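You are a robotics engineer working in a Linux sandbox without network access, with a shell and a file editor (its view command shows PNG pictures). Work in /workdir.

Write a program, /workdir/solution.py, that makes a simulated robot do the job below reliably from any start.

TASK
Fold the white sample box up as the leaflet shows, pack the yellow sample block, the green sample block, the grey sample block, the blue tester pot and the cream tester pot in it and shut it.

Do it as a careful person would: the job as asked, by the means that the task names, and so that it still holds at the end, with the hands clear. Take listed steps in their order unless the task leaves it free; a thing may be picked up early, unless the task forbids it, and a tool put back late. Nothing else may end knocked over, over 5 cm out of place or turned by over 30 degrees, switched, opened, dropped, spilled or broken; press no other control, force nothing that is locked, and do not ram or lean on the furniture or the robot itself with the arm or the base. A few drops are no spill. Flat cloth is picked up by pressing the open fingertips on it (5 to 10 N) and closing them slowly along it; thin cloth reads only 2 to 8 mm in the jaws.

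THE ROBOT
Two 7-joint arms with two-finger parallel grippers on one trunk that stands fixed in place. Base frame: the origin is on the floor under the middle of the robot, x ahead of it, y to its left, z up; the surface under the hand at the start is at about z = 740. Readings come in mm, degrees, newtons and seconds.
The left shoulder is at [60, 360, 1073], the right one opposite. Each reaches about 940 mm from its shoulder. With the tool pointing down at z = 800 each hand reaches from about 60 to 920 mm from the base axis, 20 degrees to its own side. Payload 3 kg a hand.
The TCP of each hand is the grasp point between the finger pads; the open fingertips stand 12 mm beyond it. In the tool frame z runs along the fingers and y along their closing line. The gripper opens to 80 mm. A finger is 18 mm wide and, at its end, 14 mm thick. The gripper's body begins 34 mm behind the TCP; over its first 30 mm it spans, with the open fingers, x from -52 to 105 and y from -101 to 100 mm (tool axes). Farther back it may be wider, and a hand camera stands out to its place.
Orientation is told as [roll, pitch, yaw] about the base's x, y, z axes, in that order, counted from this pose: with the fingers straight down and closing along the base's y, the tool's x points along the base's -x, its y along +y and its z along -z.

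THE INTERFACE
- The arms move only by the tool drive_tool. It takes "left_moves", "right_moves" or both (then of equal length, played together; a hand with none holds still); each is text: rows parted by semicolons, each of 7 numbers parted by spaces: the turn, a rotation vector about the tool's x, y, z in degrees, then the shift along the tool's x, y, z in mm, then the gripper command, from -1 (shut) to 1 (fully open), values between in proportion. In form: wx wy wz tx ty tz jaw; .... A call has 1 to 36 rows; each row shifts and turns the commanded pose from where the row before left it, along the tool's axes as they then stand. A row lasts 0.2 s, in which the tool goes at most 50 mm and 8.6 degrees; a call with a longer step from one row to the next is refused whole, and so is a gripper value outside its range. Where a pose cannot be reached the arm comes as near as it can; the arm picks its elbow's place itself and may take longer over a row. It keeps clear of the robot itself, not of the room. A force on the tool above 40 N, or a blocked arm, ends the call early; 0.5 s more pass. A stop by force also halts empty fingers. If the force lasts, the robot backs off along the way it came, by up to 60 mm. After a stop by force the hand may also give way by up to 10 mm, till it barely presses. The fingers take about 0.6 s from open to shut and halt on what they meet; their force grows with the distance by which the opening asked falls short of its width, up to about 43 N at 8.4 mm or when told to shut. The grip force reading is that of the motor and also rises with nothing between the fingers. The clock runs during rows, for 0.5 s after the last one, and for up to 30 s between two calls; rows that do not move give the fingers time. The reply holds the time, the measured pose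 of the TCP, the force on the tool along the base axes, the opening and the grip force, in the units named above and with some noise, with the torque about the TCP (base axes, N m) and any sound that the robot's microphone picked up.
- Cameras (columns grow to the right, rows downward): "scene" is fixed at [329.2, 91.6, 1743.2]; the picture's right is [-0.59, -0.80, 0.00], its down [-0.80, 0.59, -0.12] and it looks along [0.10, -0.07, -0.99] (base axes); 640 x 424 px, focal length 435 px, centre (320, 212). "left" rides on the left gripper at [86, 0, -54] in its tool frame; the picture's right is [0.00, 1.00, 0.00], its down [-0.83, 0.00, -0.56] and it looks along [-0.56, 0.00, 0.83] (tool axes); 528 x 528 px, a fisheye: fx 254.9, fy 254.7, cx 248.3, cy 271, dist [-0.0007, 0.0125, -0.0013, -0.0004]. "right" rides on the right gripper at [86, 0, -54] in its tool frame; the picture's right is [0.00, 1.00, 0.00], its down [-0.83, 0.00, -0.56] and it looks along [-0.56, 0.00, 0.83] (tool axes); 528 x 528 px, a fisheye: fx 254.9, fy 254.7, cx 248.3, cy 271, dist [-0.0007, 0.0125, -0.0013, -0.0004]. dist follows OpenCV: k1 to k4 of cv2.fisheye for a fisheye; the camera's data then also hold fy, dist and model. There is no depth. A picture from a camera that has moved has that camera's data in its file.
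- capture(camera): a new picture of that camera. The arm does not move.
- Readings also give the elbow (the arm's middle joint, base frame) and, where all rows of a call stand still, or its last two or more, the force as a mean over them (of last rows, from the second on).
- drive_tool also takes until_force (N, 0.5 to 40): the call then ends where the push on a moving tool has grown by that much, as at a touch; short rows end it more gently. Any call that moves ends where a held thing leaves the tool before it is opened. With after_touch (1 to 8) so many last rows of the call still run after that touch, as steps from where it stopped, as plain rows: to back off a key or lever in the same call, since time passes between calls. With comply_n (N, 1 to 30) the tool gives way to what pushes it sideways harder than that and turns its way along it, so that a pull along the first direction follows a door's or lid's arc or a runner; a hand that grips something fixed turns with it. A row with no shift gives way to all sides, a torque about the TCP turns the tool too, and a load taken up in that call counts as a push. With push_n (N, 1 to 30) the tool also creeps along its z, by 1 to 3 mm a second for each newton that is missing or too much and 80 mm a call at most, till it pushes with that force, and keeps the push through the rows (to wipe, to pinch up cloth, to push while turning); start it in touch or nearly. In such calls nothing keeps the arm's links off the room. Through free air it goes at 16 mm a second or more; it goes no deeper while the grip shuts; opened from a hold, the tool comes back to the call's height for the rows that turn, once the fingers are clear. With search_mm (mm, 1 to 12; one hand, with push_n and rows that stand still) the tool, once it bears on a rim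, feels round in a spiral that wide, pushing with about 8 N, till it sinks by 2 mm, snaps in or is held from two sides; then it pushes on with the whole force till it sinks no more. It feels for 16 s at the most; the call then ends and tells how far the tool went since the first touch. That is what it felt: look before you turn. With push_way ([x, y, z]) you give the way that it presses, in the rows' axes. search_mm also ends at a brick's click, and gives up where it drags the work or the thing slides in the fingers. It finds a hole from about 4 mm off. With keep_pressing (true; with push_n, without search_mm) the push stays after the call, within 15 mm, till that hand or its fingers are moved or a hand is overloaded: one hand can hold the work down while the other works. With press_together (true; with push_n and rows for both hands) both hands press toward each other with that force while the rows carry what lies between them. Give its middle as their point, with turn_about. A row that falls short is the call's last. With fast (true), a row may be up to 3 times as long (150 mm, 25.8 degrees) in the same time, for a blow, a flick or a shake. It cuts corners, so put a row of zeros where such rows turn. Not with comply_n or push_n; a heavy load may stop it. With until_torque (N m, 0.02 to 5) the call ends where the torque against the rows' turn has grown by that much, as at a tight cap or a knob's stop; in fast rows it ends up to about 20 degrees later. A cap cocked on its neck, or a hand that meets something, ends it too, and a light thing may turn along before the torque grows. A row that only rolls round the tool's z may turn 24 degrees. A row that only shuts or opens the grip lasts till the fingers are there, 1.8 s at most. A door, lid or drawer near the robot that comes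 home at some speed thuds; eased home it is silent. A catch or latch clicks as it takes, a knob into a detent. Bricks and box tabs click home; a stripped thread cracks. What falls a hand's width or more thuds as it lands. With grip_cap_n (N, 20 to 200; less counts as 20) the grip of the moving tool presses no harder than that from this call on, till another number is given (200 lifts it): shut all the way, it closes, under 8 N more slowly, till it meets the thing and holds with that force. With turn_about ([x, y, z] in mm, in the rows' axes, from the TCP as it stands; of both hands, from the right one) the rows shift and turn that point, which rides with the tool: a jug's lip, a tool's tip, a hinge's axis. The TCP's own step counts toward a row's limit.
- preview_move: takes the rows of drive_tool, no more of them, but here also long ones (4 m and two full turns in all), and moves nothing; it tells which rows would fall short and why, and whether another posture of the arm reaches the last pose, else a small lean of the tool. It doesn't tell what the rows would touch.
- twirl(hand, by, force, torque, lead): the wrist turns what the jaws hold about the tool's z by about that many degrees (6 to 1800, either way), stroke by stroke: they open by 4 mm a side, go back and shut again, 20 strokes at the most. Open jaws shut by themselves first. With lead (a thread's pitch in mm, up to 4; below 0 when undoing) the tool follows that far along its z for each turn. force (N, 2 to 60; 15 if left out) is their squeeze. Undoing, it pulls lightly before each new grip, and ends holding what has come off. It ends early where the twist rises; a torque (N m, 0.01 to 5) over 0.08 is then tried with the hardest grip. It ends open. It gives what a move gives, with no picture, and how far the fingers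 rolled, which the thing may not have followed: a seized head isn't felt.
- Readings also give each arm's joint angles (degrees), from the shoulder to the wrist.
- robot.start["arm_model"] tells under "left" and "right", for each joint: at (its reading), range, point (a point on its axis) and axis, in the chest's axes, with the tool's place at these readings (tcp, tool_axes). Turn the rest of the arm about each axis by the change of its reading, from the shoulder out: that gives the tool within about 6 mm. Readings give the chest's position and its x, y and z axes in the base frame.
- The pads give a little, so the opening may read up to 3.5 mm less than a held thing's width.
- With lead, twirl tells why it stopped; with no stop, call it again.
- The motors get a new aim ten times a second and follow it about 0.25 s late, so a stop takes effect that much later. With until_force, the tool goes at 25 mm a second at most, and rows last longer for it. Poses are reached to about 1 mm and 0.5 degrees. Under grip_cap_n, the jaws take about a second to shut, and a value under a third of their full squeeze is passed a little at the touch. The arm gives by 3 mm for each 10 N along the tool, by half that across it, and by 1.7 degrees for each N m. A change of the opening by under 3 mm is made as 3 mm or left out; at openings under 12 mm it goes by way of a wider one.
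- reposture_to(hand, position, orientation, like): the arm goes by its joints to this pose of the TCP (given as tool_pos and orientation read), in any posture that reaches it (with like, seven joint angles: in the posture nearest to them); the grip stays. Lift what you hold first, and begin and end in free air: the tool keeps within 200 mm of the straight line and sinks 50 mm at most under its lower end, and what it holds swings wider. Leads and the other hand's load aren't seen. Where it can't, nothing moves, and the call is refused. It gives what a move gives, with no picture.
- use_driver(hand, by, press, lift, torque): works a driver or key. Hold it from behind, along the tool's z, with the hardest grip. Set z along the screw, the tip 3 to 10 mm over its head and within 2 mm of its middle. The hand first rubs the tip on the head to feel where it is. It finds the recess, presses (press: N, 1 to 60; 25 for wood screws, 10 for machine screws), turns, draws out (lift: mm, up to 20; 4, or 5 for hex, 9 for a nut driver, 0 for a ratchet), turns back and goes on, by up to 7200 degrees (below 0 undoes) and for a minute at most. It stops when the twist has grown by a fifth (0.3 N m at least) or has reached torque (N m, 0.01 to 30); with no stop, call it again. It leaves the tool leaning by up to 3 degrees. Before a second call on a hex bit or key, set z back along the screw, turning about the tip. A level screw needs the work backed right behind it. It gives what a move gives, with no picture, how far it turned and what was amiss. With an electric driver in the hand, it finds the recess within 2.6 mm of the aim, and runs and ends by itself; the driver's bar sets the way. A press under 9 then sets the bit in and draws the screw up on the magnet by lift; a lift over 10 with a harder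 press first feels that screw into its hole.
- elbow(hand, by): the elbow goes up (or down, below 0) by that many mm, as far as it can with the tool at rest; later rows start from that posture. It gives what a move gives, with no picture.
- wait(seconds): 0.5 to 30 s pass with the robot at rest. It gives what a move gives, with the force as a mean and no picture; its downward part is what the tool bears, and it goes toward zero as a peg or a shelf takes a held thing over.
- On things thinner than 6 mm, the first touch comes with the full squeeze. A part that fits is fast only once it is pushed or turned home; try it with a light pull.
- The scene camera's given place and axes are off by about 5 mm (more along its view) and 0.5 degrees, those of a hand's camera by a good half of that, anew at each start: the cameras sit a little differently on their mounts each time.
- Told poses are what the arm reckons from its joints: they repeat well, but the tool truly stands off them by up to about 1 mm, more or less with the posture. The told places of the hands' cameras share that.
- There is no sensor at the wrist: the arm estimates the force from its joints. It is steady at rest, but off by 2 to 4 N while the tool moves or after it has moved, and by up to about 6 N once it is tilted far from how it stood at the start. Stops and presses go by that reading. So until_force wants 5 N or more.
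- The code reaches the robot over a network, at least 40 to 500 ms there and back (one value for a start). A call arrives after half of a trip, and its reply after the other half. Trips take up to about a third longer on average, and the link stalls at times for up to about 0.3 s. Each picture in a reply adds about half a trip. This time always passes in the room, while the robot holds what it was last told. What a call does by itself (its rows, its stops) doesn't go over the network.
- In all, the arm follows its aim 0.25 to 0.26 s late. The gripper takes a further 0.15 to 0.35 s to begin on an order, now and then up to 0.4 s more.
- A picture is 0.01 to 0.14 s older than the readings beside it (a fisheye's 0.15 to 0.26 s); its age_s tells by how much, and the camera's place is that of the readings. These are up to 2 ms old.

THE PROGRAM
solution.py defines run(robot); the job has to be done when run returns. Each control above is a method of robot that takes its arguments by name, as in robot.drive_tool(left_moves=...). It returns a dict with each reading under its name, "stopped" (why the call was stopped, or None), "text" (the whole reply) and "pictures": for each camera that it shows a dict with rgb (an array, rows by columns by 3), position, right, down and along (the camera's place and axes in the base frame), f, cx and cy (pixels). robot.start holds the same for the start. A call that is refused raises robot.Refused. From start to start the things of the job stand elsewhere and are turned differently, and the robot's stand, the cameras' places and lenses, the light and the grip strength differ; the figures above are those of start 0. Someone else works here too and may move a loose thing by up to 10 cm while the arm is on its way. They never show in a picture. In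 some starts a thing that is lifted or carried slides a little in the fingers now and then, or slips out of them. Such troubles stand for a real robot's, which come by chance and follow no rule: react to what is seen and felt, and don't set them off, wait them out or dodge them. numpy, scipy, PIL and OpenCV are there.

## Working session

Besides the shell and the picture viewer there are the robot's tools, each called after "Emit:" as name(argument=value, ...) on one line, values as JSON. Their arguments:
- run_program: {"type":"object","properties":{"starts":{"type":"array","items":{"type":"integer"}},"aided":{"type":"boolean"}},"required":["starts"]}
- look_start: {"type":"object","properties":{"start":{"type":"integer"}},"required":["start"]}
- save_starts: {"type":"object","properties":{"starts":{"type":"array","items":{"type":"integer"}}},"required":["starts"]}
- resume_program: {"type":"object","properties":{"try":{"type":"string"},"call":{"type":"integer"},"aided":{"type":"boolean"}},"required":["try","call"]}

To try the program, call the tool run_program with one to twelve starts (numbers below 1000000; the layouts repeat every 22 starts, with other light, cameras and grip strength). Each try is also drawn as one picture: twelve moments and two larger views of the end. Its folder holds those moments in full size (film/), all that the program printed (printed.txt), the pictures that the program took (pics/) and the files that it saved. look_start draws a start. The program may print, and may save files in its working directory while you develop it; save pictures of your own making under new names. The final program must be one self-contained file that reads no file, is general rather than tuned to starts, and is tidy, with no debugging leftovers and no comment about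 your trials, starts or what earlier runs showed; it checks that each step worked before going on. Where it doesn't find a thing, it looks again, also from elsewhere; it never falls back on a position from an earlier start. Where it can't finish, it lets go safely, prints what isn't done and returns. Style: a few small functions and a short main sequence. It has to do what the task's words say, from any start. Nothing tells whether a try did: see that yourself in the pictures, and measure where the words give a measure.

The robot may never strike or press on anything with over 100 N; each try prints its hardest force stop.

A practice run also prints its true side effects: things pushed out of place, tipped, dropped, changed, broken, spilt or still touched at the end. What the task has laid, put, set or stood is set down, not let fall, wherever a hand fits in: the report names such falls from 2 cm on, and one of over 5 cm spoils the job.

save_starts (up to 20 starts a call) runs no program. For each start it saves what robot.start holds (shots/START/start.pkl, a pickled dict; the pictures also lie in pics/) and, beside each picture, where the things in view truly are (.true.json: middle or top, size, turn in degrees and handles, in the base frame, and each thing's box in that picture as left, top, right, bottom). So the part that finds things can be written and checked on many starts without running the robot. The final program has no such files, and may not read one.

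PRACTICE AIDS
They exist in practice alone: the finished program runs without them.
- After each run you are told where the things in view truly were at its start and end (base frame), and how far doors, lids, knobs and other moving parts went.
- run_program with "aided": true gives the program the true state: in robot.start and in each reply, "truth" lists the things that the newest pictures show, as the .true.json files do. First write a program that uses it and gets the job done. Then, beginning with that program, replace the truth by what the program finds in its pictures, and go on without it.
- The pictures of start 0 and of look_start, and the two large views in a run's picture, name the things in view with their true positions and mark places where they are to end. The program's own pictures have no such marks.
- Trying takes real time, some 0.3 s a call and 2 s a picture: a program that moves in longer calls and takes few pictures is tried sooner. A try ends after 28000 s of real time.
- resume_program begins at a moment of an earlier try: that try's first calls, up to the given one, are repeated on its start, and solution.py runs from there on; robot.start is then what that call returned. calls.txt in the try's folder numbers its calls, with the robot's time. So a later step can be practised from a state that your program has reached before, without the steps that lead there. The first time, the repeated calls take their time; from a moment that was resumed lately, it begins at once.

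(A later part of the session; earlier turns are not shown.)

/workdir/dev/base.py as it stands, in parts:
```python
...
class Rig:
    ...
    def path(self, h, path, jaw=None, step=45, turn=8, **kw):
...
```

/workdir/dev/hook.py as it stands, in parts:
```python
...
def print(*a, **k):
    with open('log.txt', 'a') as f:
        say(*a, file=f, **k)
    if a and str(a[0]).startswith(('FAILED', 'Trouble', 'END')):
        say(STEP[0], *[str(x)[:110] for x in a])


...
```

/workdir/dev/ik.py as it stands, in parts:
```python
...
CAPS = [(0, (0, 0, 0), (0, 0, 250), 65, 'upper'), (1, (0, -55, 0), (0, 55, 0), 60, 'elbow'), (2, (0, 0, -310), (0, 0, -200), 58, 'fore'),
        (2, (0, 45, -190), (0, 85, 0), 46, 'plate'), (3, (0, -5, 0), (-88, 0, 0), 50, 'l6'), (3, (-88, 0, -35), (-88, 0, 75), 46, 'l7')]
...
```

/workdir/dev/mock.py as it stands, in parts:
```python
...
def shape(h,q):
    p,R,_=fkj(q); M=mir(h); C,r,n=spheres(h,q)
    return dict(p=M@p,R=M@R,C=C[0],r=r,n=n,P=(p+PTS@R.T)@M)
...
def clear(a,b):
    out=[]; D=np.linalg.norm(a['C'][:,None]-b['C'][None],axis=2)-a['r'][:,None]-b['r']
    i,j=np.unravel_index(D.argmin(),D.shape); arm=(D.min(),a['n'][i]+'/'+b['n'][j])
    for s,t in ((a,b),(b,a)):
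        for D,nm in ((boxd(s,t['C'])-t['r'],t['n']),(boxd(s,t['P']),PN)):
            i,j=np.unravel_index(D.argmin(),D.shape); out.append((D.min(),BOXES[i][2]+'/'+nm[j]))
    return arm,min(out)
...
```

```bash
cd /workdir; sed -n '/^8[89] /p;/^9[0-9] /p;/^10[0-2] /p' runs/071_start13/replies.txt | cut -c1-112; echo; grep -n 'fold_side\|scoop' runs/071_start1/replies.txt | grep 'B(' | sed -n '1,14p' | cut -d: -f2- | cut -c1-112;  python3 - <<'E'
import sys; sys.path[:0]=['.','dev']
import numpy as np
from mock import shape,clear
a=shape('left',np.array([24.4, 74.0, 9.7, 47.2, -5.9, 56.5, -57.3])); b=shape('right',np.array([-31.8, 49.2, 52.7, 117.0, -42.5, 33.8, -47.1]))
print(clear(a,b)); 
from ik import CAPS; print(CAPS)
D=np.linalg.norm(a['C'][:,None]-b['C'][None],axis=2)-a['r'][:,None]-b['r']
for n in sorted(set(a['n'])): print(n,[(m,round(D[np.array(a['n'])==n][:,np.array(b['n'])==m].min())) for m in sorted(set(b['n'])) if D[np.array(a['n'])==n][:,np.array(b['n'])==m].min()<70])
E
```

```text
89 fold_side:915 B(31.4 50.8 11.4) w64.0 f[1 0 1] 
90 fold_side:915 B(32.0 50.3 3.4) w64.0 f[1 0 2] stopped in row 7 (left hand): the force on the tool changed by 
91 fold_side:915 B(33.6 49.2 3.2) w64.1 f[-7 6 25] 
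92 go:402 F(-139.2 -71.5 198.1) w80.0 f[0 -1 0] B(34.0 48.9 3.2) w64.1 f[-4 4 24] 
93 approach:412 F(-144.0 -45.1 97.9) w0.0 f[-1 -1 1] B(34.4 48.6 3.1) w64.1 f[-4 3 26] 
94 scoop:872 F(-149.0 -19.5 7.9) w0.0 f[0 -1 -1] B(34.4 48.5 3.1) w64.1 f[-4 2 26] 
95 scoop:873 F(-149.0 -19.5 3.2) w0.0 f[0 0 3] B(34.5 48.4 3.1) w64.1 f[-3 2 25] 
96 scoop:876 F(-139.0 -19.6 3.3) w0.0 f[-3 -3 3] B(34.6 48.4 3.1) w64.1 f[-3 2 25] 
97 scoop:876 F(-137.9 -19.5 3.3) w0.0 f[-15 -5 7] B(34.9 48.3 3.2) w64.0 f[0 2 24] 
98 scoop:876 F(-137.5 -19.6 3.5) w0.0 f[-17 -5 7] B(35.2 48.5 3.3) w64.0 f[2 1 25] 
99 scoop:876 F(-137.1 -19.6 3.5) w0.0 f[-18 -5 7] B(35.4 48.6 3.3) w64.0 f[3 1 25] 
100 scoop:891 F(-123.7 -19.9 33.0) w0.0 f[-6 -2 -1] B(37.6 49.2 3.3) w63.6 f[5 2 26] 
101 scoop:893 F(-150.1 -19.5 41.1) w0.0 f[0 0 -1] B(37.5 49.1 3.2) w63.6 f[5 2 26] 
102 overbend:900 F(-151.2 -19.4 5.5) w0.0 f[0 -1 0] B(37.4 49.1 3.2) w63.6 f[4 2 27] 

89 fold_side:915 B(30.7 50.3 10.8) w63.9 f[1 0 1] 
90 fold_side:915 B(31.6 49.5 3.6) w63.9 f[1 0 1] stopped in row 7 (right hand): the force on the tool changed by
91 fold_side:915 B(32.6 48.4 3.2) w63.9 f[-5 5 25] 
94 scoop:872 F(-148.5 -19.1 7.8) w0.0 f[0 2 0] B(33.2 48.0 3.2) w63.9 f[-4 3 26] 
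95 scoop:873 F(-149.3 -19.0 2.4) w0.0 f[-4 2 8] B(33.3 47.9 3.2) w63.9 f[-3 4 25] 
96 scoop:876 F(-139.0 -19.0 2.6) w0.0 f[-5 2 6] B(33.3 47.8 3.2) w63.9 f[-3 3 24] 
97 scoop:876 F(-138.0 -18.9 2.6) w0.0 f[-16 0 10] B(33.6 47.9 3.2) w63.9 f[-1 2 25] 
98 scoop:876 F(-137.7 -18.9 2.6) w0.0 f[-17 -2 10] B(34.0 47.8 3.2) w63.9 f[-1 2 25] 
99 scoop:891 F(-124.5 -18.8 31.4) w0.0 f[-6 1 -2] B(36.7 48.3 3.1) w63.9 f[3 2 26] 
100 scoop:893 F(-150.6 -19.3 39.9) w0.0 f[0 2 -1] B(36.7 48.3 3.1) w63.9 f[3 3 26] 
127 fold_side:915 B(31.5 50.7 11.8) w63.9 f[2 -1 0] 
128 fold_side:915 B(31.7 50.7 3.5) w63.9 f[2 -1 1] stopped in row 7 (right hand): the force on the tool changed 
129 fold_side:915 B(32.8 49.6 3.0) w64.2 f[-4 5 26] 
132 scoop:872 F(-150.1 -18.6 7.8) w0.0 f[2 1 0] B(33.3 49.1 3.0) w64.2 f[-2 3 25] 
((np.float64(13.493297027628188), 'plate/l7'), (np.float64(17.393881795926283), 'block/plate'))
[(0, (0, 0, 0), (0, 0, 250), 65, 'upper'), (1, (0, -55, 0), (0, 55, 0), 60, 'elbow'), (2, (0, 0, -310), (0, 0, -200), 58, 'fore'), (2, (0, 45, -190), (0, 85, 0), 46, 'plate'), (3, (0, -5, 0), (-88, 0, 0), 50, 'l6'), (3, (-88, 0, -35), (-88, 0, 75), 46, 'l7')]
elbow []
fore []
l6 []
l7 []
plate [('l6', 38), ('l7', 13)]
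upper []
```

```bash
cd /workdir && wc src/*.py && cat src/a_base.py src/b_eye.py
```

```text
   92   446  3088 src/a_base.py
  123   918  6659 src/b_eye.py
  214  1443 11218 src/c_arm.py
  406  2594 20279 src/d_bench.py
  277  1580 11946 src/e_fold.py
 1112  6981 53190 total
"""Fold the sample box, pack the five samples in it and shut it.

The box frame has its origin under the middle of the base and y toward the lid. The hand on
the side of the front wall is called front, the hand on the side of the lid is called back.
"""
import re
from itertools import product

import cv2
import numpy as np
from scipy.ndimage import map_coordinates
from scipy.optimize import minimize
from scipy.spatial.distance import cdist
from scipy.spatial.transform import Rotation

X, Y, Z = np.eye(3)
DOWN = np.diag([-1.0, 1.0, -1.0])
TABLE = 740.0
TIP = 12.0


class Trouble(Exception):
    """A step did not come out as it should."""


# ---------------------------------------------------------------- geometry

def rot(axis, degrees):
    return Rotation.from_rotvec(np.multiply.outer(np.radians(degrees), axis)).as_matrix()


def cs(degrees):
    return np.cos(np.radians(degrees)), np.sin(np.radians(degrees))


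def wrap(degrees, period=360):
    return (degrees + period / 2) % period - period / 2


def grid(*ranges):
    axes = [np.arange(low, high + step / 2, step) for low, high, step in ranges]
    return np.stack(np.meshgrid(*axes), -1).reshape(-1, len(axes))


def stance(yaw, lean=0, tilt=0):
    """A turn of the hand from straight down: about z, then x (lean), then y (tilt)."""
    return rot(Y, tilt) @ rot(X, lean) @ rot(Z, yaw)


def above(pose, by):
    return pose[0] + by * Z, pose[1]


def backed(pose, by):
    """A pose drawn back along the fingers till it is higher by so much."""
    return pose[0] + by * pose[1][:, 2] / pose[1][2, 2], pose[1]


def subdivided(poses, step, turn_step):
    """The poses after the first, with more put in between so that no step is longer than these."""
    fine = []
    for (p0, R0), (p, R) in zip(poses, poses[1:]):
        turn = Rotation.from_matrix(R0.T @ R).as_rotvec(degrees=True)
        n = int(np.ceil(max(1, np.linalg.norm(p - p0) / step, np.linalg.norm(turn) / turn_step)))
        fine += [(p0 + (p - p0) * k / n, R0 @ rot(turn, k / n)) for k in range(1, n + 1)]
    return fine


class Frame:
    """A frame on the table top; side = -1 mirrors its y, so that one recipe serves both hands."""

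    def __init__(self, x, y, yaw, side=1):
        self.x, self.y, self.yaw, self.side = x, y, yaw, side
        self.flip = np.diag([1.0, side, 1.0])
        self.axes = rot(Z, yaw) @ self.flip
        self.origin, self.numbers = np.array([x, y, TABLE]), np.array([x, y, yaw + 90 - 90 * side])

    def __call__(self, *point):
        return self.origin + self.axes @ np.array(point, float)

    def local(self, points):
        return (points - self.origin) @ self.axes

    def pose(self, point, turn, tool=(0, 0, TIP)):
        """The pose of the TCP that brings a point of the tool to a point of this frame."""
        R = self.axes @ turn @ DOWN @ self.flip
        return self(*point) - R @ self.flip @ np.array(tool, float), R

    def toward(self, other, share):
        return Frame(*(self.origin + share * (other.origin - self.origin))[:2], self.yaw + share * (other.yaw - self.yaw), self.side)


# ---------------------------------------------------------------- seeing

def outline(corners, drop=0, spacing=12):
    """Rows of (x, y, z, normal x, normal y, height of the side face) along anticlockwise corners."""
    rows = []
    for a, b in zip(np.array(corners, float), np.array(corners[1:], float)):
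        count = max(1, round(np.linalg.norm(b - a) / spacing))
        normal = np.cross(b - a, Z)[:2] / np.linalg.norm((b - a)[:2])
        rows += [(*(a + (b - a) * (k + .5) / count), *normal, drop) for k in range(count)]
    return np.array(rows)


def mirrored(*parts):
    half = np.vstack(parts)
    return np.vstack([half, half * [-1, 1, 1, -1, 1, 1]])


WINGS = mirrored(outline([(90, 142, 2), (101, 153, 2), (115.5, 177, 2), (115.5, 261, 2), (88, 270.5, 2)], 2, 6))
FLAP = mirrored(outline([(69.5, 290, 2), (61.5, 320, 2), (0, 320, 2)], 2, 6))
BENT_FLAP = mirrored(outline([(69.5, 287, 8), (61.5, 307, 30), (0, 307, 30)], 0, 4))
FRONT = mirrored(outline([(0, -179.5, 3), (28, -179.5, 3)], 3, 6), outline([(28, -182, 3), (60, -182, 3)], 3, 6),
                 outline([(76, -179.5, 3), (77.5, -142, 3)], 3, 6))
SIDES = mirrored(outline([(126, -117, 3), (126, -80, 3), (128, -77, 3), (128, 77, 3), (126, 80, 3), (126, 113, 3)], 3, 6))
TRAY = mirrored(outline([(0, -83, 50), (83, -83, 50), (83, 70, 48.5)], 48, 6))
LID = np.vstack([WINGS, FLAP])
BLANK = np.vstack([LID, FRONT, SIDES])
LEAFLET = outline([(-210, 0, 0), (210, 0, 0)], 0, 6)
LABEL = mirrored(outline([(0, -22.5, 18), (15, -22.5, 18), (15, -9.5, 18), (0, -9.5, 18)], 0, 5))
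BLOCK = np.vstack([mirrored(outline([(0, -27.5, 18), (20, -27.5, 18), (20, 27.5, 18), (0, 27.5, 18)], 18, 5)), LABEL * [1, 1, 1, -1, -1, 1]])
POT = mirrored(outline([(21 * cs(a)[1], -21 * cs(a)[0], 19) for a in range(0, 181, 18)], 8))
COLOURS = {'yellow sample block': [(.33, -.66, -.4)], 'green sample block': [(-.29, -.39, -.8), (-.15, -.17, -.2)],
           'grey sample block': [], 'blue tester pot': [(-.52, .38, -.8)], 'cream tester pot': [(.16, -.31, .05)]}


class View:
    """A picture as log brightness and hue, with the table as its neutral grey."""

    def __init__(self, picture, mount=np.zeros(6)):
        self.lens = picture
        self.remount(mount)
        rgb = cv2.GaussianBlur(picture['rgb'].astype(np.float32), (0, 0), .7) + 3
        if picture.get('model') == 'fisheye':
            rows, columns = np.indices(rgb.shape[:2])
            rgb[(rows > 330) | (np.hypot(columns - picture['cx'], rows - picture['cy']) > 285)] = np.nan
        table = grid((350, 800, 15), (-320, 320, 15), (TABLE, TABLE, 1))
        rgb /= [np.nanmedian(self.sample(rgb[..., k] / rgb.mean(2), table)) for k in range(3)]
        chroma = (rgb[..., ::2] - rgb[..., 1:2]) / (rgb.mean(2, keepdims=True) + 10)
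        self.bright = np.log(rgb.mean(2) / np.nanmedian(self.sample(rgb.mean(2), table)))
        self.hue = chroma / (np.linalg.norm(chroma, axis=2, keepdims=True) + .3)

    def remount(self, mount):
        """Correct the camera's told place by a shift (mm) and a turn (fifths of a degree)."""
        axes = np.array([self.lens[key] for key in ('right', 'down', 'along')]).T
        self.place, self.axes = self.lens['position'] + axes @ mount[:3], axes @ rot(mount[3:], .2)

    def sample(self, image, points):
        lens = self.lens
        x, y, z = np.moveaxis((points - self.place) @ self.axes, -1, 0)
        r = np.hypot(x, y) + 1e-9
        t = np.minimum(np.arctan2(r, z), 1.5)
        t = t * np.polyval([*lens['dist'][::-1], 1], t * t) if lens.get('model') == 'fisheye' else np.tan(t)
        pixels = [lens['cy'] + lens.get('fy', lens['f']) * t * y / r, lens['cx'] + lens['f'] * t * x / r]
        return map_coordinates(image, pixels, order=1, cval=np.nan)

    def white(self):
        return self.bright / .35

    def card(self):
        """High on the card's white faces and on its brown cut edges."""
        return self.white() + self.hue @ [5, -5]

    def pale(self):
        """The brightness of whatever is grey, in warm light or in cold."""
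        tint = cv2.GaussianBlur(self.hue, (3, 3), 1) @ [[4.8, .5], [1.4, -1.7]]
        return np.where(np.linalg.norm(tint, axis=2) < 1, self.bright / .7, np.nan)

    def like(self, colours):
        """High where the picture has one of the colours' hues and at least its brightness."""
        return 2 * np.exp(np.max([3 * np.minimum(0, self.bright - dimmest) - 2.5 * ((self.hue - hue) ** 2).sum(2) / np.dot(hue, hue)
                                  for *hue, dimmest in colours], axis=0))

    def steps(self, image, shape, poses, reach):
        """For each pose (x, y, yaw) and outline point, how much the image falls from inside to outside."""
        c, s = cs(poses[:, 2:])
        edge, normal = (np.stack([c * x - s * y, s * x + c * y, 0 * c * x], -1) for x, y in (shape.T[:2], shape.T[3:5]))
        edge += (poses * [1, 1, 0])[:, None] + np.outer(TABLE + shape[:, 2], Z)
        seen_face = (((self.place - edge) * normal).sum(2) > 0) * shape[:, 5]
        outside = edge + reach * normal - seen_face[..., None] * Z
        return np.tanh(self.sample(image, edge - reach * normal) - self.sample(image, outside))


def fit(views, paint, shape, poses, step, finest=3.5, sense=np.array):
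    """Beam search for the pose at which the outline parts the painted pictures best, and its score."""
    images = [paint(view) for view in views]
    around = grid(*[(-1, 1, 1)] * 3) * [1, 1, 114 / np.ptp(shape[:, :2], axis=0).max()]
    while True:
        points = shape[::1 + len(poses) * len(shape) // 2000000]
        steps = sense([view.steps(image, points, poses, max(step, finest)) for view, image in zip(views, images)])
        steps = np.nansum(steps, 0) / np.maximum(np.isfinite(steps).sum(0), 1)
        scores = steps.mean(1) - steps.std(1) / 3
        if step < .2:
            return poses[scores.argmax()], scores.max()
        step /= 2
        best = poses[np.argsort(-scores)[:int(10 + 10 * step)]]
        poses = np.unique((best[:, None] + around * step).reshape(-1, 3).round(3), axis=0)


def calibrate(views, pose):
    """The error of a camera's mount that makes its views of the flat blank agree."""
    images = [view.white() for view in views]

    def misfit(guess, reach):
        for view in views:
            view.remount(guess[3:])
        at = (pose + guess[:3] * [1, 1, .2])[None]
        return .002 * guess[3:] @ guess[3:] - sum(np.nansum(view.steps(image, BLANK, at, reach)) for view, image in zip(views, images))

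    guess = np.zeros(9)
    for reach in (6, 3, 2):
        guess = minimize(misfit, guess, (reach,), options={'eps': .02, 'maxiter': 60}).x
    return guess[3:]
```

```bash
cd /workdir && cat src/c_arm.py
```

```text
# ---------------------------------------------------------------- the arms

CLEAR, FAIR = 210, 18
SHOULDER = np.array([60, -360, 1073.0])
LIMITS = np.array([[-164, -99, -164, 6, -164, -33, -199], [164, 99, 164, 174, 164, 179, 109]])
LINKS = [(0, (0, -55, 0), (0, 55, 0), 60), (1, (0, 0, -310), (0, 0, -200), 58), (1, (0, 45, -190), (0, 85, 0), 46),
         (2, (0, 0, 0), (-88, 0, 0), 50), (2, (-88, 0, -35), (-88, 0, 75), 46), (3, (0, 0, 110), (40, 0, 280), 58)]
RADII = np.repeat([link[3] for link in LINKS], 5)
HAND = np.vstack([grid((-22, 22, 44), (-102, 102, 34), (-100, -34, 66)), grid((-52, 105, 157), (-20, 20, 40), (-84, -36, 48)),
                  grid((-9, 9, 18), (-54, 54, 108), (TIP, TIP, 1)), grid((0, 0, 1), (-90, 90, 180), (-170, -130, 40))])


def postures(p, R):
    """Joint angles with which the right arm reaches a pose, found by sweeping its last joint and thinned out evenly."""
    q7, branch = grid((-209, 119, .4), (-1, 1, 2)).T
    R6 = R @ rot(Z, -q7)
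    d = p - R6 @ [-88, 0, 207] - SHOULDER
    upper, lower = np.hypot(82.5, 316), np.hypot(82.5, 384)
    dx, _, dz = np.einsum('ni,nij->jn', d, R6)
    with np.errstate(invalid='ignore'):
        bend = np.arccos(((d * d).sum(1) - upper ** 2 - lower ** 2) / (2 * upper * lower))
        q4 = np.degrees(bend + np.arctan(82.5 / 316) + np.arctan(82.5 / 384))
        c, s = cs(q4)
        a, b = 82.5 * c - 316 * s - 82.5, 82.5 * s + 316 * c + 384
        q6 = wrap(-np.degrees(np.arctan2(dx, dz) + branch * np.arccos(b / np.hypot(dx, dz))) - 90) + 90
    q4, q6, q7, a, b, d, R6 = (v[np.isfinite(q6)] for v in (q4, q6, q7, a, b, d, R6))
    if not len(q6):
        return np.zeros((0, 7))
    R5 = R6 @ rot(Y, -q6)
    x, y, _ = np.einsum('ni,nij->jn', (d - b[:, None] * R5[:, :, 2]) / a[:, None], R5)
    q5 = np.degrees(np.arctan2(-y, x))
    shoulder = Rotation.from_matrix(R5 @ rot(Z, -q5) @ rot(Y, -q4)).as_euler('ZYZ', degrees=True)
    q = np.column_stack([shoulder, q4, q5, q6, q7])
    q = q[np.unique(np.cumsum(np.abs(np.diff(q, axis=0, prepend=0)).max(1)) // 4, return_index=True)[1]]
    return np.vstack([q, np.hstack([wrap(q[:, :3] * [1, -1, 1] + [180, 0, 180]), q[:, 3:]])])


def balls(q):
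    """For rows of joint angles, the centres of balls that cover the right arm, and points of its hand."""
    R3 = Rotation.from_euler('ZYZ', q[:, :3], degrees=True).as_matrix()
    R4 = R3 @ rot(Y, q[:, 3])
    R5 = R4 @ rot(Z, q[:, 4])
    elbow = SHOULDER + R3 @ [82.5, 0, 316]
    wrist = elbow + R4 @ [-82.5, 0, 384]
    R6 = R5 @ rot(Y, q[:, 5])
    frames = (elbow, R4), (wrist, R5), (wrist, R6), (SHOULDER, R3)
    centres = [frames[k][0] + frames[k][1] @ v for k, a, b, _ in LINKS for v in np.linspace(a, b, 5)]
    return np.stack(centres, 1), (wrist + R6 @ [-88, 0, 207])[:, None] + HAND @ (R6 @ rot(Z, q[:, 6])).swapaxes(1, 2)


def gaps(points, others):
    return cdist(points.reshape(-1, 3), others[0]).reshape(*points.shape[:2], -1)


def from_above(way):
    """A way with the descent to it from a height that is clear of the box, and the rise back to that height."""
    entry, leaving = (backed(pose, TABLE + CLEAR - pose[0][2]) for pose in (way[0], way[-1]))
    return [entry, *way, leaving]


class Arm:
    def __init__(self, bench, name):
        self.bench, self.robot, self.name = bench, bench.robot, name
        self.side = 1 if name == 'left' else -1
        self.mirror = np.diag([1.0, -self.side, 1.0])
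        self.mount = np.zeros(6)
        self.take(self.robot.start)
        self.aim, self.jaw = self.pose, self.width

    @property
    def other(self):
        return self.bench.arms[self.side > 0]

    def take(self, reply):
        keys = 'tool_pos', 'orientation', 'gripper_width', 'joint angles'
        position, turn, self.width, self.joints = (np.array(reply[f'{self.name}_{key}'], float) for key in keys)
        self.pose = position, Rotation.from_euler('xyz', turn, degrees=True).as_matrix() @ DOWN
        self.bench.clicks += reply['text'].count('click')
        return reply

    def look(self):
        self.robot.wait(seconds=.5)
        return View(self.robot.capture(camera=self.name)['pictures'][self.name], self.mount)

    def row(self, start, end):
        turn = Rotation.from_matrix(start[1].T @ end[1]).as_rotvec(degrees=True)
        return ' '.join('%.3f' % v for v in (*turn, *(end[0] - start[0]) @ start[1], min(1, self.jaw / 40 - 1)))

    def move(self, *poses, jaw=None, step=45, **options):
        """Drive through the poses; tells whether until_force ended the move."""
        self.jaw = self.jaw if jaw is None else jaw
        while poses:
            fine = subdivided([self.aim, *poses], step + 1e-6, 8.4)
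            rows = ';'.join(map(self.row, [self.aim, *fine], fine[:36]))
            reply = self.take(self.robot.drive_tool(**{self.name + '_moves': rows}, **options))
            self.aim, poses = fine[:36][-1], fine[36:]
            if reply['stopped'] or 'out of reach' in reply['text']:
                self.aim = self.pose
                if 'left the tool' in reply['text']:
                    poses = fine[int(re.search(r'in row (\d+)', reply['text'])[1]) - 1:]
                elif reply['stopped'] and 'until_force' in options and 'its limit' not in reply['text']:
                    return True
                else:
                    raise Trouble(f'the {self.name} arm was held up')
        return False

    def grip(self, jaw, **options):
        self.move(*[self.aim] * 3, jaw=jaw, **options)

    def check_pinch(self):
        if not 1.5 < self.width < 6:
            raise Trouble('the card is not between the fingers')

    def touch(self, pose, force=6):
        return self.move(pose, step=2, until_force=force)

    def press(self, force, jaw=None):
        self.move(*[self.aim] * 5, jaw=jaw, push_n=force, keep_pressing=True)

    def rise(self, height):
        """Draw the fingers back to a height over the table."""
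        self.take(self.robot.wait(seconds=.5))
        self.aim = self.pose
        self.move(backed(self.aim, max(0, TABLE + height - self.aim[0][2])), step=25)
        self.aim = self.pose

    def room(self, q, beside, floor=0):
        """For rows of joint angles, the room (mm) to the surroundings, the other arm, the joints' ends and a floor."""
        links, hand = (points @ self.mirror for points in balls(q))
        others, other_hand = (points @ self.other.mirror for points in balls(beside[None]))
        resting = other_hand[..., 2].min() > TABLE + 300
        return np.min([(np.minimum(self.bench.off_fixtures(links), (gaps(links, others) - RADII).min(2) - 5) - RADII).min(1),
                       3 * (gaps(hand, others) - RADII).min((1, 2)), 3 * (gaps(links, other_hand).min(2) - RADII).min(1),
                       3 * np.minimum(q - LIMITS[0], LIMITS[1] - q).min(1), 3 * (q[:, 3] - 30), 3 * (125 - np.abs(q[:, 4])),
                       8 + np.abs(q[:, 5]), hand[..., 2].min(1) - floor, gaps(hand, other_hand).min((1, 2)) - (45 if resting else -99)], axis=0)

    def plan(self, *poses, travel=False, beside=None, then=()):
        """The best joint angles at the first pose for driving on through the others, and the room that they leave.

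        The other arm stands as it does, or with the joint angles beside; then is a way that it is to go afterwards.
        """
        beside, poses = self.other.joints if beside is None else beside, [poses[0], *subdivided(poses, 60, 25)]
        options = [postures(self.mirror @ p, self.mirror @ R @ self.mirror) for p, R in poses]
        if not all(map(len, options)):
            return None, -np.inf
        start = q = lowest = options[0]
        room = np.full(len(q), np.inf)
        for later, (p, _) in zip(options, poses):
            q, before = later[cdist(q, later).argmin(1)], q
            lowest = q if p[2] < TABLE + 70 else lowest
            room = np.min([room, self.room(q, beside), 120 - (np.abs(q - before) * [2, 2, 2, 2, 2, 1, 1]).max(1)], axis=0)
        floor = min(self.pose[0][2], poses[0][0][2]) - 65
        for share in (.2, .4, .6, .8) if travel else ():
            slack = max(10, 15 - self.room(self.joints[None], beside)[0] * share)
            room = np.minimum(room, self.room(start + share * (self.joints - start), beside, floor) + slack)
        elbow = balls(start)[0][:, 2]
        if not self.bench.leaflet or min(self.side, self.bench.leaflet.yaw) > 0:
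            awkward = 3 * np.abs(start[:, 0]) + 30 * np.maximum(0, -start[:, 1])
        else:
            awkward = .3 * np.abs(start[:, 0]) + np.hypot(elbow[:, 1] + 500, np.minimum(0, elbow[:, 2] - 1250))

        def cost(k):
            return awkward[k] + 20 * np.maximum(0, 30 - room[k])

        best, *rest = np.argsort(cost(slice(None)))[:120:6]
        for k in [best, *rest] if then else ():
            if cost(k) <= cost(best):
                room[k] = min(room[k], self.other.plan(*from_above(then), travel=True, beside=lowest[k])[1])
                best = min(best, k, key=cost)
        return start[best], min(room[best], *(self.bench.off_fixtures(p + HAND @ R.T).min() for p, R in poses))

    def room_for(self, way, then=()):
        """The room that the arm has to come down and go a way, while the other arm goes the way then."""
        alone = min(arm.plan(*from_above(poses), travel=True)[1] for arm, poses in ((self, way), (self.other, then)) if poses)
        return self.plan(*from_above(way), travel=True, then=then)[1] if then and alone > 0 else alone

    def go(self, pose, *later, least=0, then=()):
        """Travel by the joints to a pose in free air, in a posture that suits the later poses."""
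        for out in (0, 30, 60, 90):
            entry = pose[0] + out * X
            joints, room = self.plan((entry, pose[1]), pose, *later, travel=True, then=then)
            if room < least:
                raise Trouble(f'the {self.name} arm has no room')
            if joints[3] < 160:
                break
        turn = Rotation.from_matrix(pose[1] @ DOWN).as_euler('xyz', degrees=True)
        self.take(self.robot.reposture_to(hand=self.name, position=entry.tolist(), orientation=turn.tolist(), like=joints.tolist()))
        self.aim = self.pose
        if np.linalg.norm(self.pose[0] - entry) > 10:
            raise Trouble(f'the {self.name} arm was held up')
        if out:
            self.move(pose)

    def approach(self, jaw, *way, then=()):
        """Get ready over the first pose of a way."""
        self.go(*from_above(way), then=then)
        self.move(backed(way[0], 95), jaw=jaw)

    def let_go(self):
        """Set down whatever is still in the fingers and lift the hand off the work."""
        if self.jaw == 0 and self.width > 30:
            self.touch(above(self.aim, TABLE + TIP + 4 - self.aim[0][2]), 8)
        if self.jaw == 0 and self.width > 1.5:
            self.grip(self.width + 10)
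        if self.pose[0][2] < TABLE + 100:
            self.rise(130)

    def rest(self):
        pose = self.bench.home + (300 * Y * self.side if self.bench.leaflet else 40 * X + 240 * Y * self.side), DOWN
        if np.linalg.norm(self.pose[0] - pose[0]) > 10:
            self.rise(CLEAR if self.bench.leaflet else 390)
            self.go(pose, least=-40)
```

```bash
cd /workdir && cat src/d_bench.py
```

```text
# ---------------------------------------------------------------- the bench

class Item:
    def __init__(self, name, x, y, yaw):
        self.name, self.frame, self.block = name, Frame(x, y, yaw), 'block' in name

    def off(self, points):
        half, radius = ((20, 27.5), 0) if self.block else ((0, 0), 21)
        return np.linalg.norm(np.maximum(np.abs(self.frame.local(points)[..., :2]) - half, 0), axis=-1) - radius

    def width(self, turn):
        return 42 if not self.block else 55 if abs(wrap(turn, 180)) < 45 else 40

    def grasp(self, turn):
        return self.frame.pose((0, 0, 8), stance(turn))


def fit_item(views, name, spots, finest):
    """Find a sample by its hue; the grey one, which hardly differs from the table, by its label and its edges."""
    block, colours = 'block' in name, COLOURS[name]
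    poses = np.array([(x, y, yaw) for x, y, _ in spots for yaw in range(0, 360 if block else 1, 20)])
    sign = (lambda view: view.like(colours), BLOCK if block else POT) if colours else (View.pale, LABEL)
    pose, score, view = max(((*fit([view], *sign, poses, 6, finest), view) for view in views), key=lambda found: found[1])
    if not colours:
        poses = np.array([pose, [*Frame(*pose)(0, -32, 0)[:2], pose[2] + 180]])
        pose, _ = fit([view], lambda view: view.bright / .15, BLOCK * [1, 1, 1, 1, 1, 0], poses, 2, finest, np.abs)
    return Item(name, *pose) if score > .55 else None


class Bench:
    """The two arms and what their cameras have found."""

    def __init__(self, robot):
        self.robot, self.clicks, self.attempt = robot, 0, 0
        self.leaflet, self.end, self.box, self.upright = None, 330, None, False
        self.items, self.packed = {}, []
        self.arms = [Arm(self, 'left'), Arm(self, 'right')]

    def off_fixtures(self, points):
        """The distance from the leaflet, from the door past one end of the bench and from the things at its other end."""
        x, y, _ = np.moveaxis(points, -1, 0)
        if not self.leaflet:
            return np.minimum(points[..., 2] - TABLE - 265, np.hypot(np.maximum(0, 390 - y), np.maximum(0, np.abs(x - 290) - 50)))
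        u, v, z = np.moveaxis(self.leaflet.local(points), -1, 0)
        way = np.sign(self.leaflet.yaw)
        before = way * (x - self.leaflet.x) + 160
        door = np.hypot(np.maximum(0, self.end + 50 - way * y - .6 * np.minimum(0, before + 60)), np.maximum(0, before))
        return np.min([np.max([np.abs(u) - 210, .44 * z - .9 * v, z - 265, v - 195], axis=0),
                       door, np.maximum(940 - self.end + way * y, z - np.clip(265 + v, 140, 265))], axis=0)

    def off_tray(self, points):
        """The least distance of points from the tray and its open lid."""
        x, y, z = self.box.local(points).T
        return np.max([np.abs(x) - 83, -83 - y, y - 275, np.where(y < 75, z - 45, z - 185)], axis=0).min()

    def room(self, item, turn):
        """How far the hand that grasps an item keeps from the leaflet, the open box and the other items."""
        p, R = item.grasp(turn)
        half = item.width(turn) / 2 + 6
        body = p + HAND @ R.T
        fingers = p + grid((-9, 9, 9), (-half - 14, half + 14, half / 3), (0, 0, 1)) @ R.T
        rooms = [self.off_fixtures(body).min()]
        rooms += [other.off(fingers).min() + 5 for other in self.items.values() if other.name != item.name]
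        return min(*rooms, self.off_tray(np.vstack([body, fingers])) + 5 if self.upright else np.inf)

    def rest(self):
        for arm in self.arms:
            arm.let_go()
        for arm in sorted(self.arms, key=lambda arm: arm.side * arm.pose[0][1]):
            arm.rest()

    @property
    def home(self):
        """The point between the resting hands; from behind the leaflet it lies farther out and away from the door."""
        return np.array([690, min(0, self.end - 492), 1130] if self.leaflet and self.leaflet.yaw > 0 else [600, 0, 1130])

    def survey(self):
        self.rest()
        self.views = [arm.look() for arm in self.arms]

    def tour(self, arm):
        """Views from over the middle of the work, with the hand turned three ways."""
        self.rest()
        middle, views = self.box(0, 60, 320) if self.box else (600, 0, TABLE + 380), []
        y = self.home[1] + 50 * arm.side
        middle = np.clip(middle, (520, y - 80, 0), (640, y + 80, 2000))
        for yaw in (0, -80, -160):
            arm.go((middle, stance(yaw * arm.side) @ DOWN))
            views.append(arm.look())
        arm.rest()
        return views

    def search(self, name, look):
        """What look finds in the survey's views, or else in views from other places."""
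        found = look(self.views)
        for arm in self.arms:
            found = found or look(self.tour(arm))
        if not found:
            raise Trouble(f'the {name} is not to be seen')
        return found

    def find_leaflet(self, finest):
        def look(views):
            pose, score = fit(views, View.white, LEAFLET, poses, 12, finest)
            return score > .3 and Frame(*pose)

        poses = np.vstack([grid((620, 880, 12), (-200, 200, 12), (-104, -76, 3.5)), grid((380, 560, 12), (-200, 250, 12), (76, 104, 3.5))])
        self.leaflet = self.search('leaflet', look)

    def find_blank(self):
        def look(views):
            pose, score = fit(views, View.white, BLANK, poses[self.leaflet.local(poses)[:, 1] < -130], 16, 6)
            return score > .35 and Frame(*pose[:2], wrap(pose[2], 180), 1 if abs(wrap(pose[2])) < 90 else -1)

        poses = grid((300, 820, 16), (-300, 300, 16), (0, 355, 5))
        self.box = self.search('blank', look)

    def find_end(self):
        """How far to the side the bench ends; past that end, the floor shows redder than the top."""
        way, ends = np.sign(self.leaflet.yaw), np.arange(300, 560, 4)
        view = self.views[int(way < 0)]
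        poses = np.array([(self.leaflet.x + 150 * way, way * end, 90 - 90 * way) for end in ends])
        steps = view.steps(view.hue @ [-4, 4], outline([(200, 0, 0), (-200, 0, 0)]), poses, 5)
        self.end = ends[np.nansum(steps, 1).argmax()]

    def fit_box(self, views, shape, far, step):
        """The best place for an outline of the box near the place where it was, and its score."""
        box = self.box
        poses = grid((-far, far, step), (-far, far, step), (-far / 4, far / 4, step / 2)) + box.numbers
        (x, y, yaw), score = fit(views, View.card, shape * [box.side, 1, 1, box.side, 1, 1], poses, step, 2.6)
        return Frame(x, y, wrap(yaw, 180), box.side), score

    def find_box(self, shape):
        def look(views):
            box, score = max((self.fit_box(views, shape, *extent) for extent in ((8, 2), (120, 8))), key=lambda found: found[1])
            return score > .25 and box

        self.survey()
        self.box, self.shape = self.search('box', look), shape
        return self.box

    def confirm(self, arm):
        """Make sure that the box has not been moved since it was found; gives the views, that of the arm first."""
        views = [arm.look(), arm.other.look()]
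        here, anywhere = (max(self.fit_box([view], self.shape, *extent)[1] for view in views) for extent in ((4, 2), (104, 8)))
        if anywhere > max(.3, here + .1):
            raise Trouble('the box has been moved')
        return views

    def check_gone(self, panel, rest):
        """Make sure that an outline is no longer where it was, seen from the rest of the box."""
        self.find_box(rest)
        if self.fit_box(self.views, panel, 4, 2)[1] > .4:
            raise Trouble('the card did not fold')

    def find_items(self):
        spots = grid((-602, 602, 7), (-400, 110, 7), (0, 0, 1))
        spots = spots[(np.abs(spots[:, 0]) > 225) | (spots[:, 1] < -20)] @ self.leaflet.axes.T + self.leaflet.origin
        spots = spots[np.abs(spots[:, 1] * np.sign(self.leaflet.yaw) + 430 - self.end) < 430]
        for name in [name for name in COLOURS if name not in self.packed]:
            self.items[name] = self.search(name, lambda views: fit_item(views, name, spots, 3) or self.items.get(name))
            if self.upright and np.abs(self.box.local(self.items[name].frame.origin)).max() < 75:
                self.packed.append(self.items.pop(name).name)

    def parking(self, item):
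        """Spots for a sample, best first: along the leaflet, or away from the door where the leaflet leaves little room."""
        rear, local = self.leaflet.yaw > 0, grid((-600, 600, 12), (-290, -50, 12), (0, 0, 1))
        spots = local @ self.leaflet.axes.T + self.leaflet.origin
        cost = np.linalg.norm(spots - item.frame.origin, axis=1) - local[:, 1] + 2 * rear * spots[:, 1]
        low, high = (self.end - 840, self.end - 80) if rear else (-295, 295)
        return np.array([spot for spot in spots[np.argsort(cost)] if low < spot[1] < high])

    def pose(self, *place):
        return self.box.pose(*place)

    def berth(self, shape, gap, y, room):
        """Where the box is to lie: square to the leaflet, near a gap and a y, and where room tells that the hands fit."""
        here, way, tried = self.box, np.sign(self.leaflet.yaw), []
        yaw, y = wrap(self.leaflet.yaw + 90, 180), y * here.side + .6 * self.home[1]
        foot = self.leaflet.x - np.tan(np.radians(yaw)) * (y - self.leaflet.y)
        gap = gap if way > 0 else np.clip(foot - 470, 260, 330 if self.upright else 260)
        for offset in sorted(grid((-60, 60, 20), (-200, 200, 40), (0, 0, 1)), key=np.linalg.norm):
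            self.box = Frame(*Frame(foot + way * gap, y, yaw)(*offset)[:2], yaw, here.side)
            clear = self.off_fixtures(footprint(self.box, shape)).min()
            tried.append((min(clear, room()) if clear > 10 else -np.inf, self.box))
            if tried[-1][0] > FAIR:
                break
        self.box = here
        return max(tried, key=lambda found: found[0])[1]


def get_ready(bench):
    """Find the leaflet and the blank, and learn from the blank how each camera sits."""
    bench.survey()
    bench.find_leaflet(8)
    bench.find_end()
    bench.find_blank()
    bench.back, bench.front = bench.arms[::bench.box.side]
    for arm, first in zip(bench.arms, bench.views):
        arm.mount = calibrate([first, *bench.tour(arm)], bench.box.numbers)
    bench.find_leaflet(4)


# ---------------------------------------------------------------- moving the samples

def take(bench, arm, item, turn, way):
    """Look at an item from close by and grasp it, in a posture that suits the way that it is to go."""
    arm.approach(80, item.grasp(turn), *way)
    (near, far), spots = bench.confirm(arm), item.frame.origin + grid((-126, 126, 7), (-126, 126, 7), (0, 0, 1))
    seen = fit_item([near], item.name, spots, 1.5) or fit_item([far], item.name, spots, 3)
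    if not seen:
        del bench.items[item.name]
        raise Trouble(f'the {item.name} is not where it was')
    yaw = item.frame.yaw + wrap(seen.frame.yaw - item.frame.yaw, 180) * item.block
    seen = bench.items[item.name] = Item(item.name, seen.frame.x, seen.frame.y, yaw)
    if bench.room(seen, turn) < 2 or arm.plan(seen.grasp(turn))[1] < 0:
        raise Trouble(f'there is no room to grasp the {item.name}')
    arm.move(above(seen.grasp(turn), 60), above(seen.grasp(turn), 24), jaw=item.width(turn) + 14)
    if arm.move(seen.grasp(turn), step=4, until_force=8):
        raise Trouble(f'the fingers came down on the {item.name}')
    arm.grip(0, grip_cap_n=20)
    if not -5 < arm.width - item.width(turn) < 12:
        raise Trouble(f'the {item.name} was not grasped')


def put(arm, way):
    """Lift what the hand holds, carry it along a way, set it down and let go."""
    width = float(arm.width)
    arm.move((arm.aim[0] * [1, 1, 0] + way[0][0] * Z, arm.aim[1]), *way[1:-1], above(way[-1], 22), step=25)
    if arm.width < width - 12:
        raise Trouble('a sample slipped out of the fingers')
    arm.move(way[-1], step=4, until_force=8)
    arm.grip(width + 7)
    arm.move(above(arm.aim, 60), step=10)


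def grasps(bench, item, turns):
    """The ways (room, arm, turn) to grasp an item, the roomiest first."""
    ways = []
    for turn in turns:
        room = bench.room(item, turn)
        for arm in bench.arms if room > 4 else ():
            near = arm.side * item.frame.y / 100
            ways.append((min(room, arm.plan(item.grasp(turn))[1], 20) + near - abs(wrap(turn, 90)) * item.block, arm, turn))
    return sorted((way for way in ways if way[0] > -20), key=lambda way: -way[0])


def shift(bench, item, zone, wanted=lambda item: True):
    """Set an item down at the best free spot outside a zone; tells whether there was one."""
    for _, arm, turn in grasps(bench, item, [turn for turn in range(0, 360, 15) if abs(wrap(turn, 90)) < 20])[:8]:
        start, square, spots = item.grasp(turn), turn - wrap(turn, 90) * item.block, bench.parking(item)
        while len(spots):
            options = [Item(item.name, *spots[0, :2], bench.leaflet.yaw + yaw - square) for yaw in (90, 0, 180, 270)]
            options = [moved for moved in options if moved.off(zone).min() > 8 and bench.room(moved, square) > 10]
            for moved in sorted(options, key=lambda moved: abs(wrap(moved.frame.yaw + square - item.frame.yaw - turn)) // 60):
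                way = [above(start, 45), above(moved.grasp(square), 45), moved.grasp(square)]
                if arm.plan(way[-1])[1] > 18 and arm.room_for([start, *way]) > 10 and wanted(moved):
                    take(bench, arm, item, turn, way)
                    put(arm, way)
                    bench.items[item.name] = moved
                    return True
            spots = spots[np.linalg.norm(spots - spots[0], axis=1) > (40 if options else 0)]
    return False


def footprint(box, shape):
    """Points all over the table area that the box covers."""
    points = np.vstack([shape, TRAY, WINGS * .7, FLAP * .85])[:, :3]
    return np.vstack([points * [k, 1, 0] for k in (0, .3, .6, 1)]) @ box.axes.T + box.origin


SLOTS = [('block', 0, 52, [90]), ('pot', 0, 5, [90, -90]), ('pot', 0, -42, [90, -90]),
         ('block', -47, -2, [0, 180]), ('block', 47, -2, [0, 180])]


def packing_ways(bench, item, slot):
    """The ways (score, item, arm, turn, poses) to carry an item into a slot, low and round the open lid or else over it."""
    box, ways = bench.box, []
    x, y, _ = box.local(item.frame.origin)
    corners = [(x, y), (200 * np.sign(x), y), (200 * np.sign(x), -30)] if y > -30 or abs(x) > 200 else [(x, y)]
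    for score, arm, turn in grasps(bench, item, range(0, 360, 180 if item.block else 30)):
        for yaw, (route, height) in product(slot[3], ((corners, 82), ([(x, y)], 200))):
            start, goal = item.grasp(turn), box.pose((*slot[1:3], 11), stance(yaw))
            way = [(box(*corner, height), start[1]) for corner in route + [(0, -30)]]
            way += [(way[-1][0], goal[1]), (box(0, -30, 82), goal[1]), above(goal, 59), goal]
            room = arm.room_for([start, *way])
            if room > 8:
                ways.append((score + min(room, 20) + 3 * np.trace(start[1].T @ goal[1]) - height / 5, item, arm, turn, way))
    return ways


def pack(bench, slot):
    """Put a sample of the slot's kind into it; where no hand can, hand one over to the other hand first."""
    def items():
        return [item for item in bench.items.values() if slot[0] in item.name]

    def room():
        rooms = [FAIR - 1]
        for item in items():
            arm = bench.arms[int(item.frame.y < bench.home[1])]
            reach = max(arm.room_for([bench.pose((*slot[1:3], 11), stance(yaw))]) for yaw in slot[3])
            rooms.append(min(reach, bench.off_tray(item.frame.origin) - 45 if bench.box.local(item.frame.origin)[1] > 0 else reach))
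        return min(max(rooms), bench.front.room_for(righting(bench, 0)))

    box = prepare(bench, TRAY, 250, -120, room)
    if len(bench.packed) > SLOTS.index(slot):
        return
    ways = sorted((way for item in items() for way in packing_ways(bench, item, slot)), key=lambda way: -way[0])
    if not ways:
        if not any(shift(bench, item, footprint(box, TRAY), lambda moved: packing_ways(bench, moved, slot)) for item in items()):
            raise Trouble(f'no {slot[0]} can be carried to the box')
        return pack(bench, slot)
    _, item, arm, turn, way = ways[bench.attempt * 2 % len(ways)]
    take(bench, arm, item, turn, way)
    put(arm, way)
    del bench.items[item.name]
    if np.linalg.norm(bench.find_box(TRAY).origin - box.origin) > 12:
        raise Trouble('the box has been moved')
    bench.packed.append(item.name)


# ---------------------------------------------------------------- moving the box

def low_corner(turn):
    return 9 * np.sign(round(turn[2, 0], 3))


class Hold:
    """A hand that presses the card down at a point, leaving room for the way that the other hand is to go."""

    def __init__(self, arm, point, turn, way=tuple, target=None):
        self.arm, self.place, self.way, self.target = arm, (point, turn, (low_corner(turn), 0, TIP)), way, target

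    def spots(self):
        return [box.pose(*self.place) for box in (self.arm.bench.box, self.target) if box]

    def room(self):
        return self.arm.room_for(self.spots(), self.way())

    def press(self, jaw, force=26):
        arm, spots = self.arm, self.spots()
        arm.approach(jaw, *spots, then=self.way())
        arm.bench.confirm(arm)
        arm.move(above(spots[0], 7))
        if not arm.touch(above(spots[0], -6)):
            raise Trouble('there is no card to hold down')
        arm.press(force)


def along(pose, box, target):
    """The poses of a hand that rides with the box to a new place."""
    frames = [box.toward(target, share) for share in np.linspace(0, 1, 7)[1:]]
    return [(frame(*box.local(pose[0])), frame.axes @ box.axes.T @ pose[1]) for frame in frames]


def slide(bench, target):
    """Slide the box over the table with the fingertips on its lid."""
    holds = [Hold(arm, (0, 150, 2), stance(yaw), target=target) for arm, yaw in ((bench.back, -90), (bench.front, 90))]
    hold = max(holds, key=lambda hold: min(hold.room(), 20))
    hold.press(80, 13)
    hold.arm.move(*along(hold.arm.aim, bench.box, target), step=4, push_n=13)
    bench.box = target


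def at_wall(bench, tipped, z=30):
    """The pose that pinches a side wall of the tray, which is tipped about its back crease."""
    return bench.pose([0, 81.5, 1.5] + rot(X, -tipped) @ [-81.5, -121.5, z - 1.5], stance(90, -tipped))


def righting(bench, tipped):
    return [at_wall(bench, tipped, 70)] + [at_wall(bench, angle) for angle in range(tipped, -1, -10)]


def carry_tray(bench, target, tipped=0):
    """Take the tray by a side wall, set it on its base and slide it to a place."""
    arm, way = bench.front, righting(bench, tipped)
    arm.approach(40, *way, *along(way[-1], bench.box, target))
    arm.move(*way[:2], step=20)
    arm.grip(0, grip_cap_n=20)
    arm.check_pinch()
    arm.move(*[at_wall(bench, angle) for angle in range(tipped, -1, -2)])
    arm.move(*along(arm.aim, bench.box, target), step=10)
    arm.grip(30)
    bench.box, bench.upright = target, True


def prepare(bench, shape, gap, y, room, fingers=()):
    """Look at the bench, clear the samples out of the way and bring the box to its berth."""
    target = None
    for _ in range(16):
        box = bench.find_box(shape)
        bench.find_items()
        target = target or bench.berth(shape, gap, y, room)
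        zone = np.vstack([footprint(box.toward(target, share), shape) for share in np.linspace(0, 1, 9)]
                         + [target(*spot, 0) + grid((-16, 16, 16), (-16, 16, 16), (0, 0, 1)) for spot in fingers])
        in_the_way = [item for item in bench.items.values() if item.off(zone).min() < 3]
        if in_the_way:
            if not any(shift(bench, item, zone) for item in sorted(in_the_way, key=lambda item: -bench.leaflet.local(item.frame.origin)[1])):
                raise Trouble('there is no free spot for a sample')
        elif np.linalg.norm(target.origin - box.origin) > 9 or abs(target.yaw - box.yaw) > 3.5:
            (carry_tray if bench.upright else slide)(bench, target)
        else:
            return box
    raise Trouble('the box does not come to lie clear')
```

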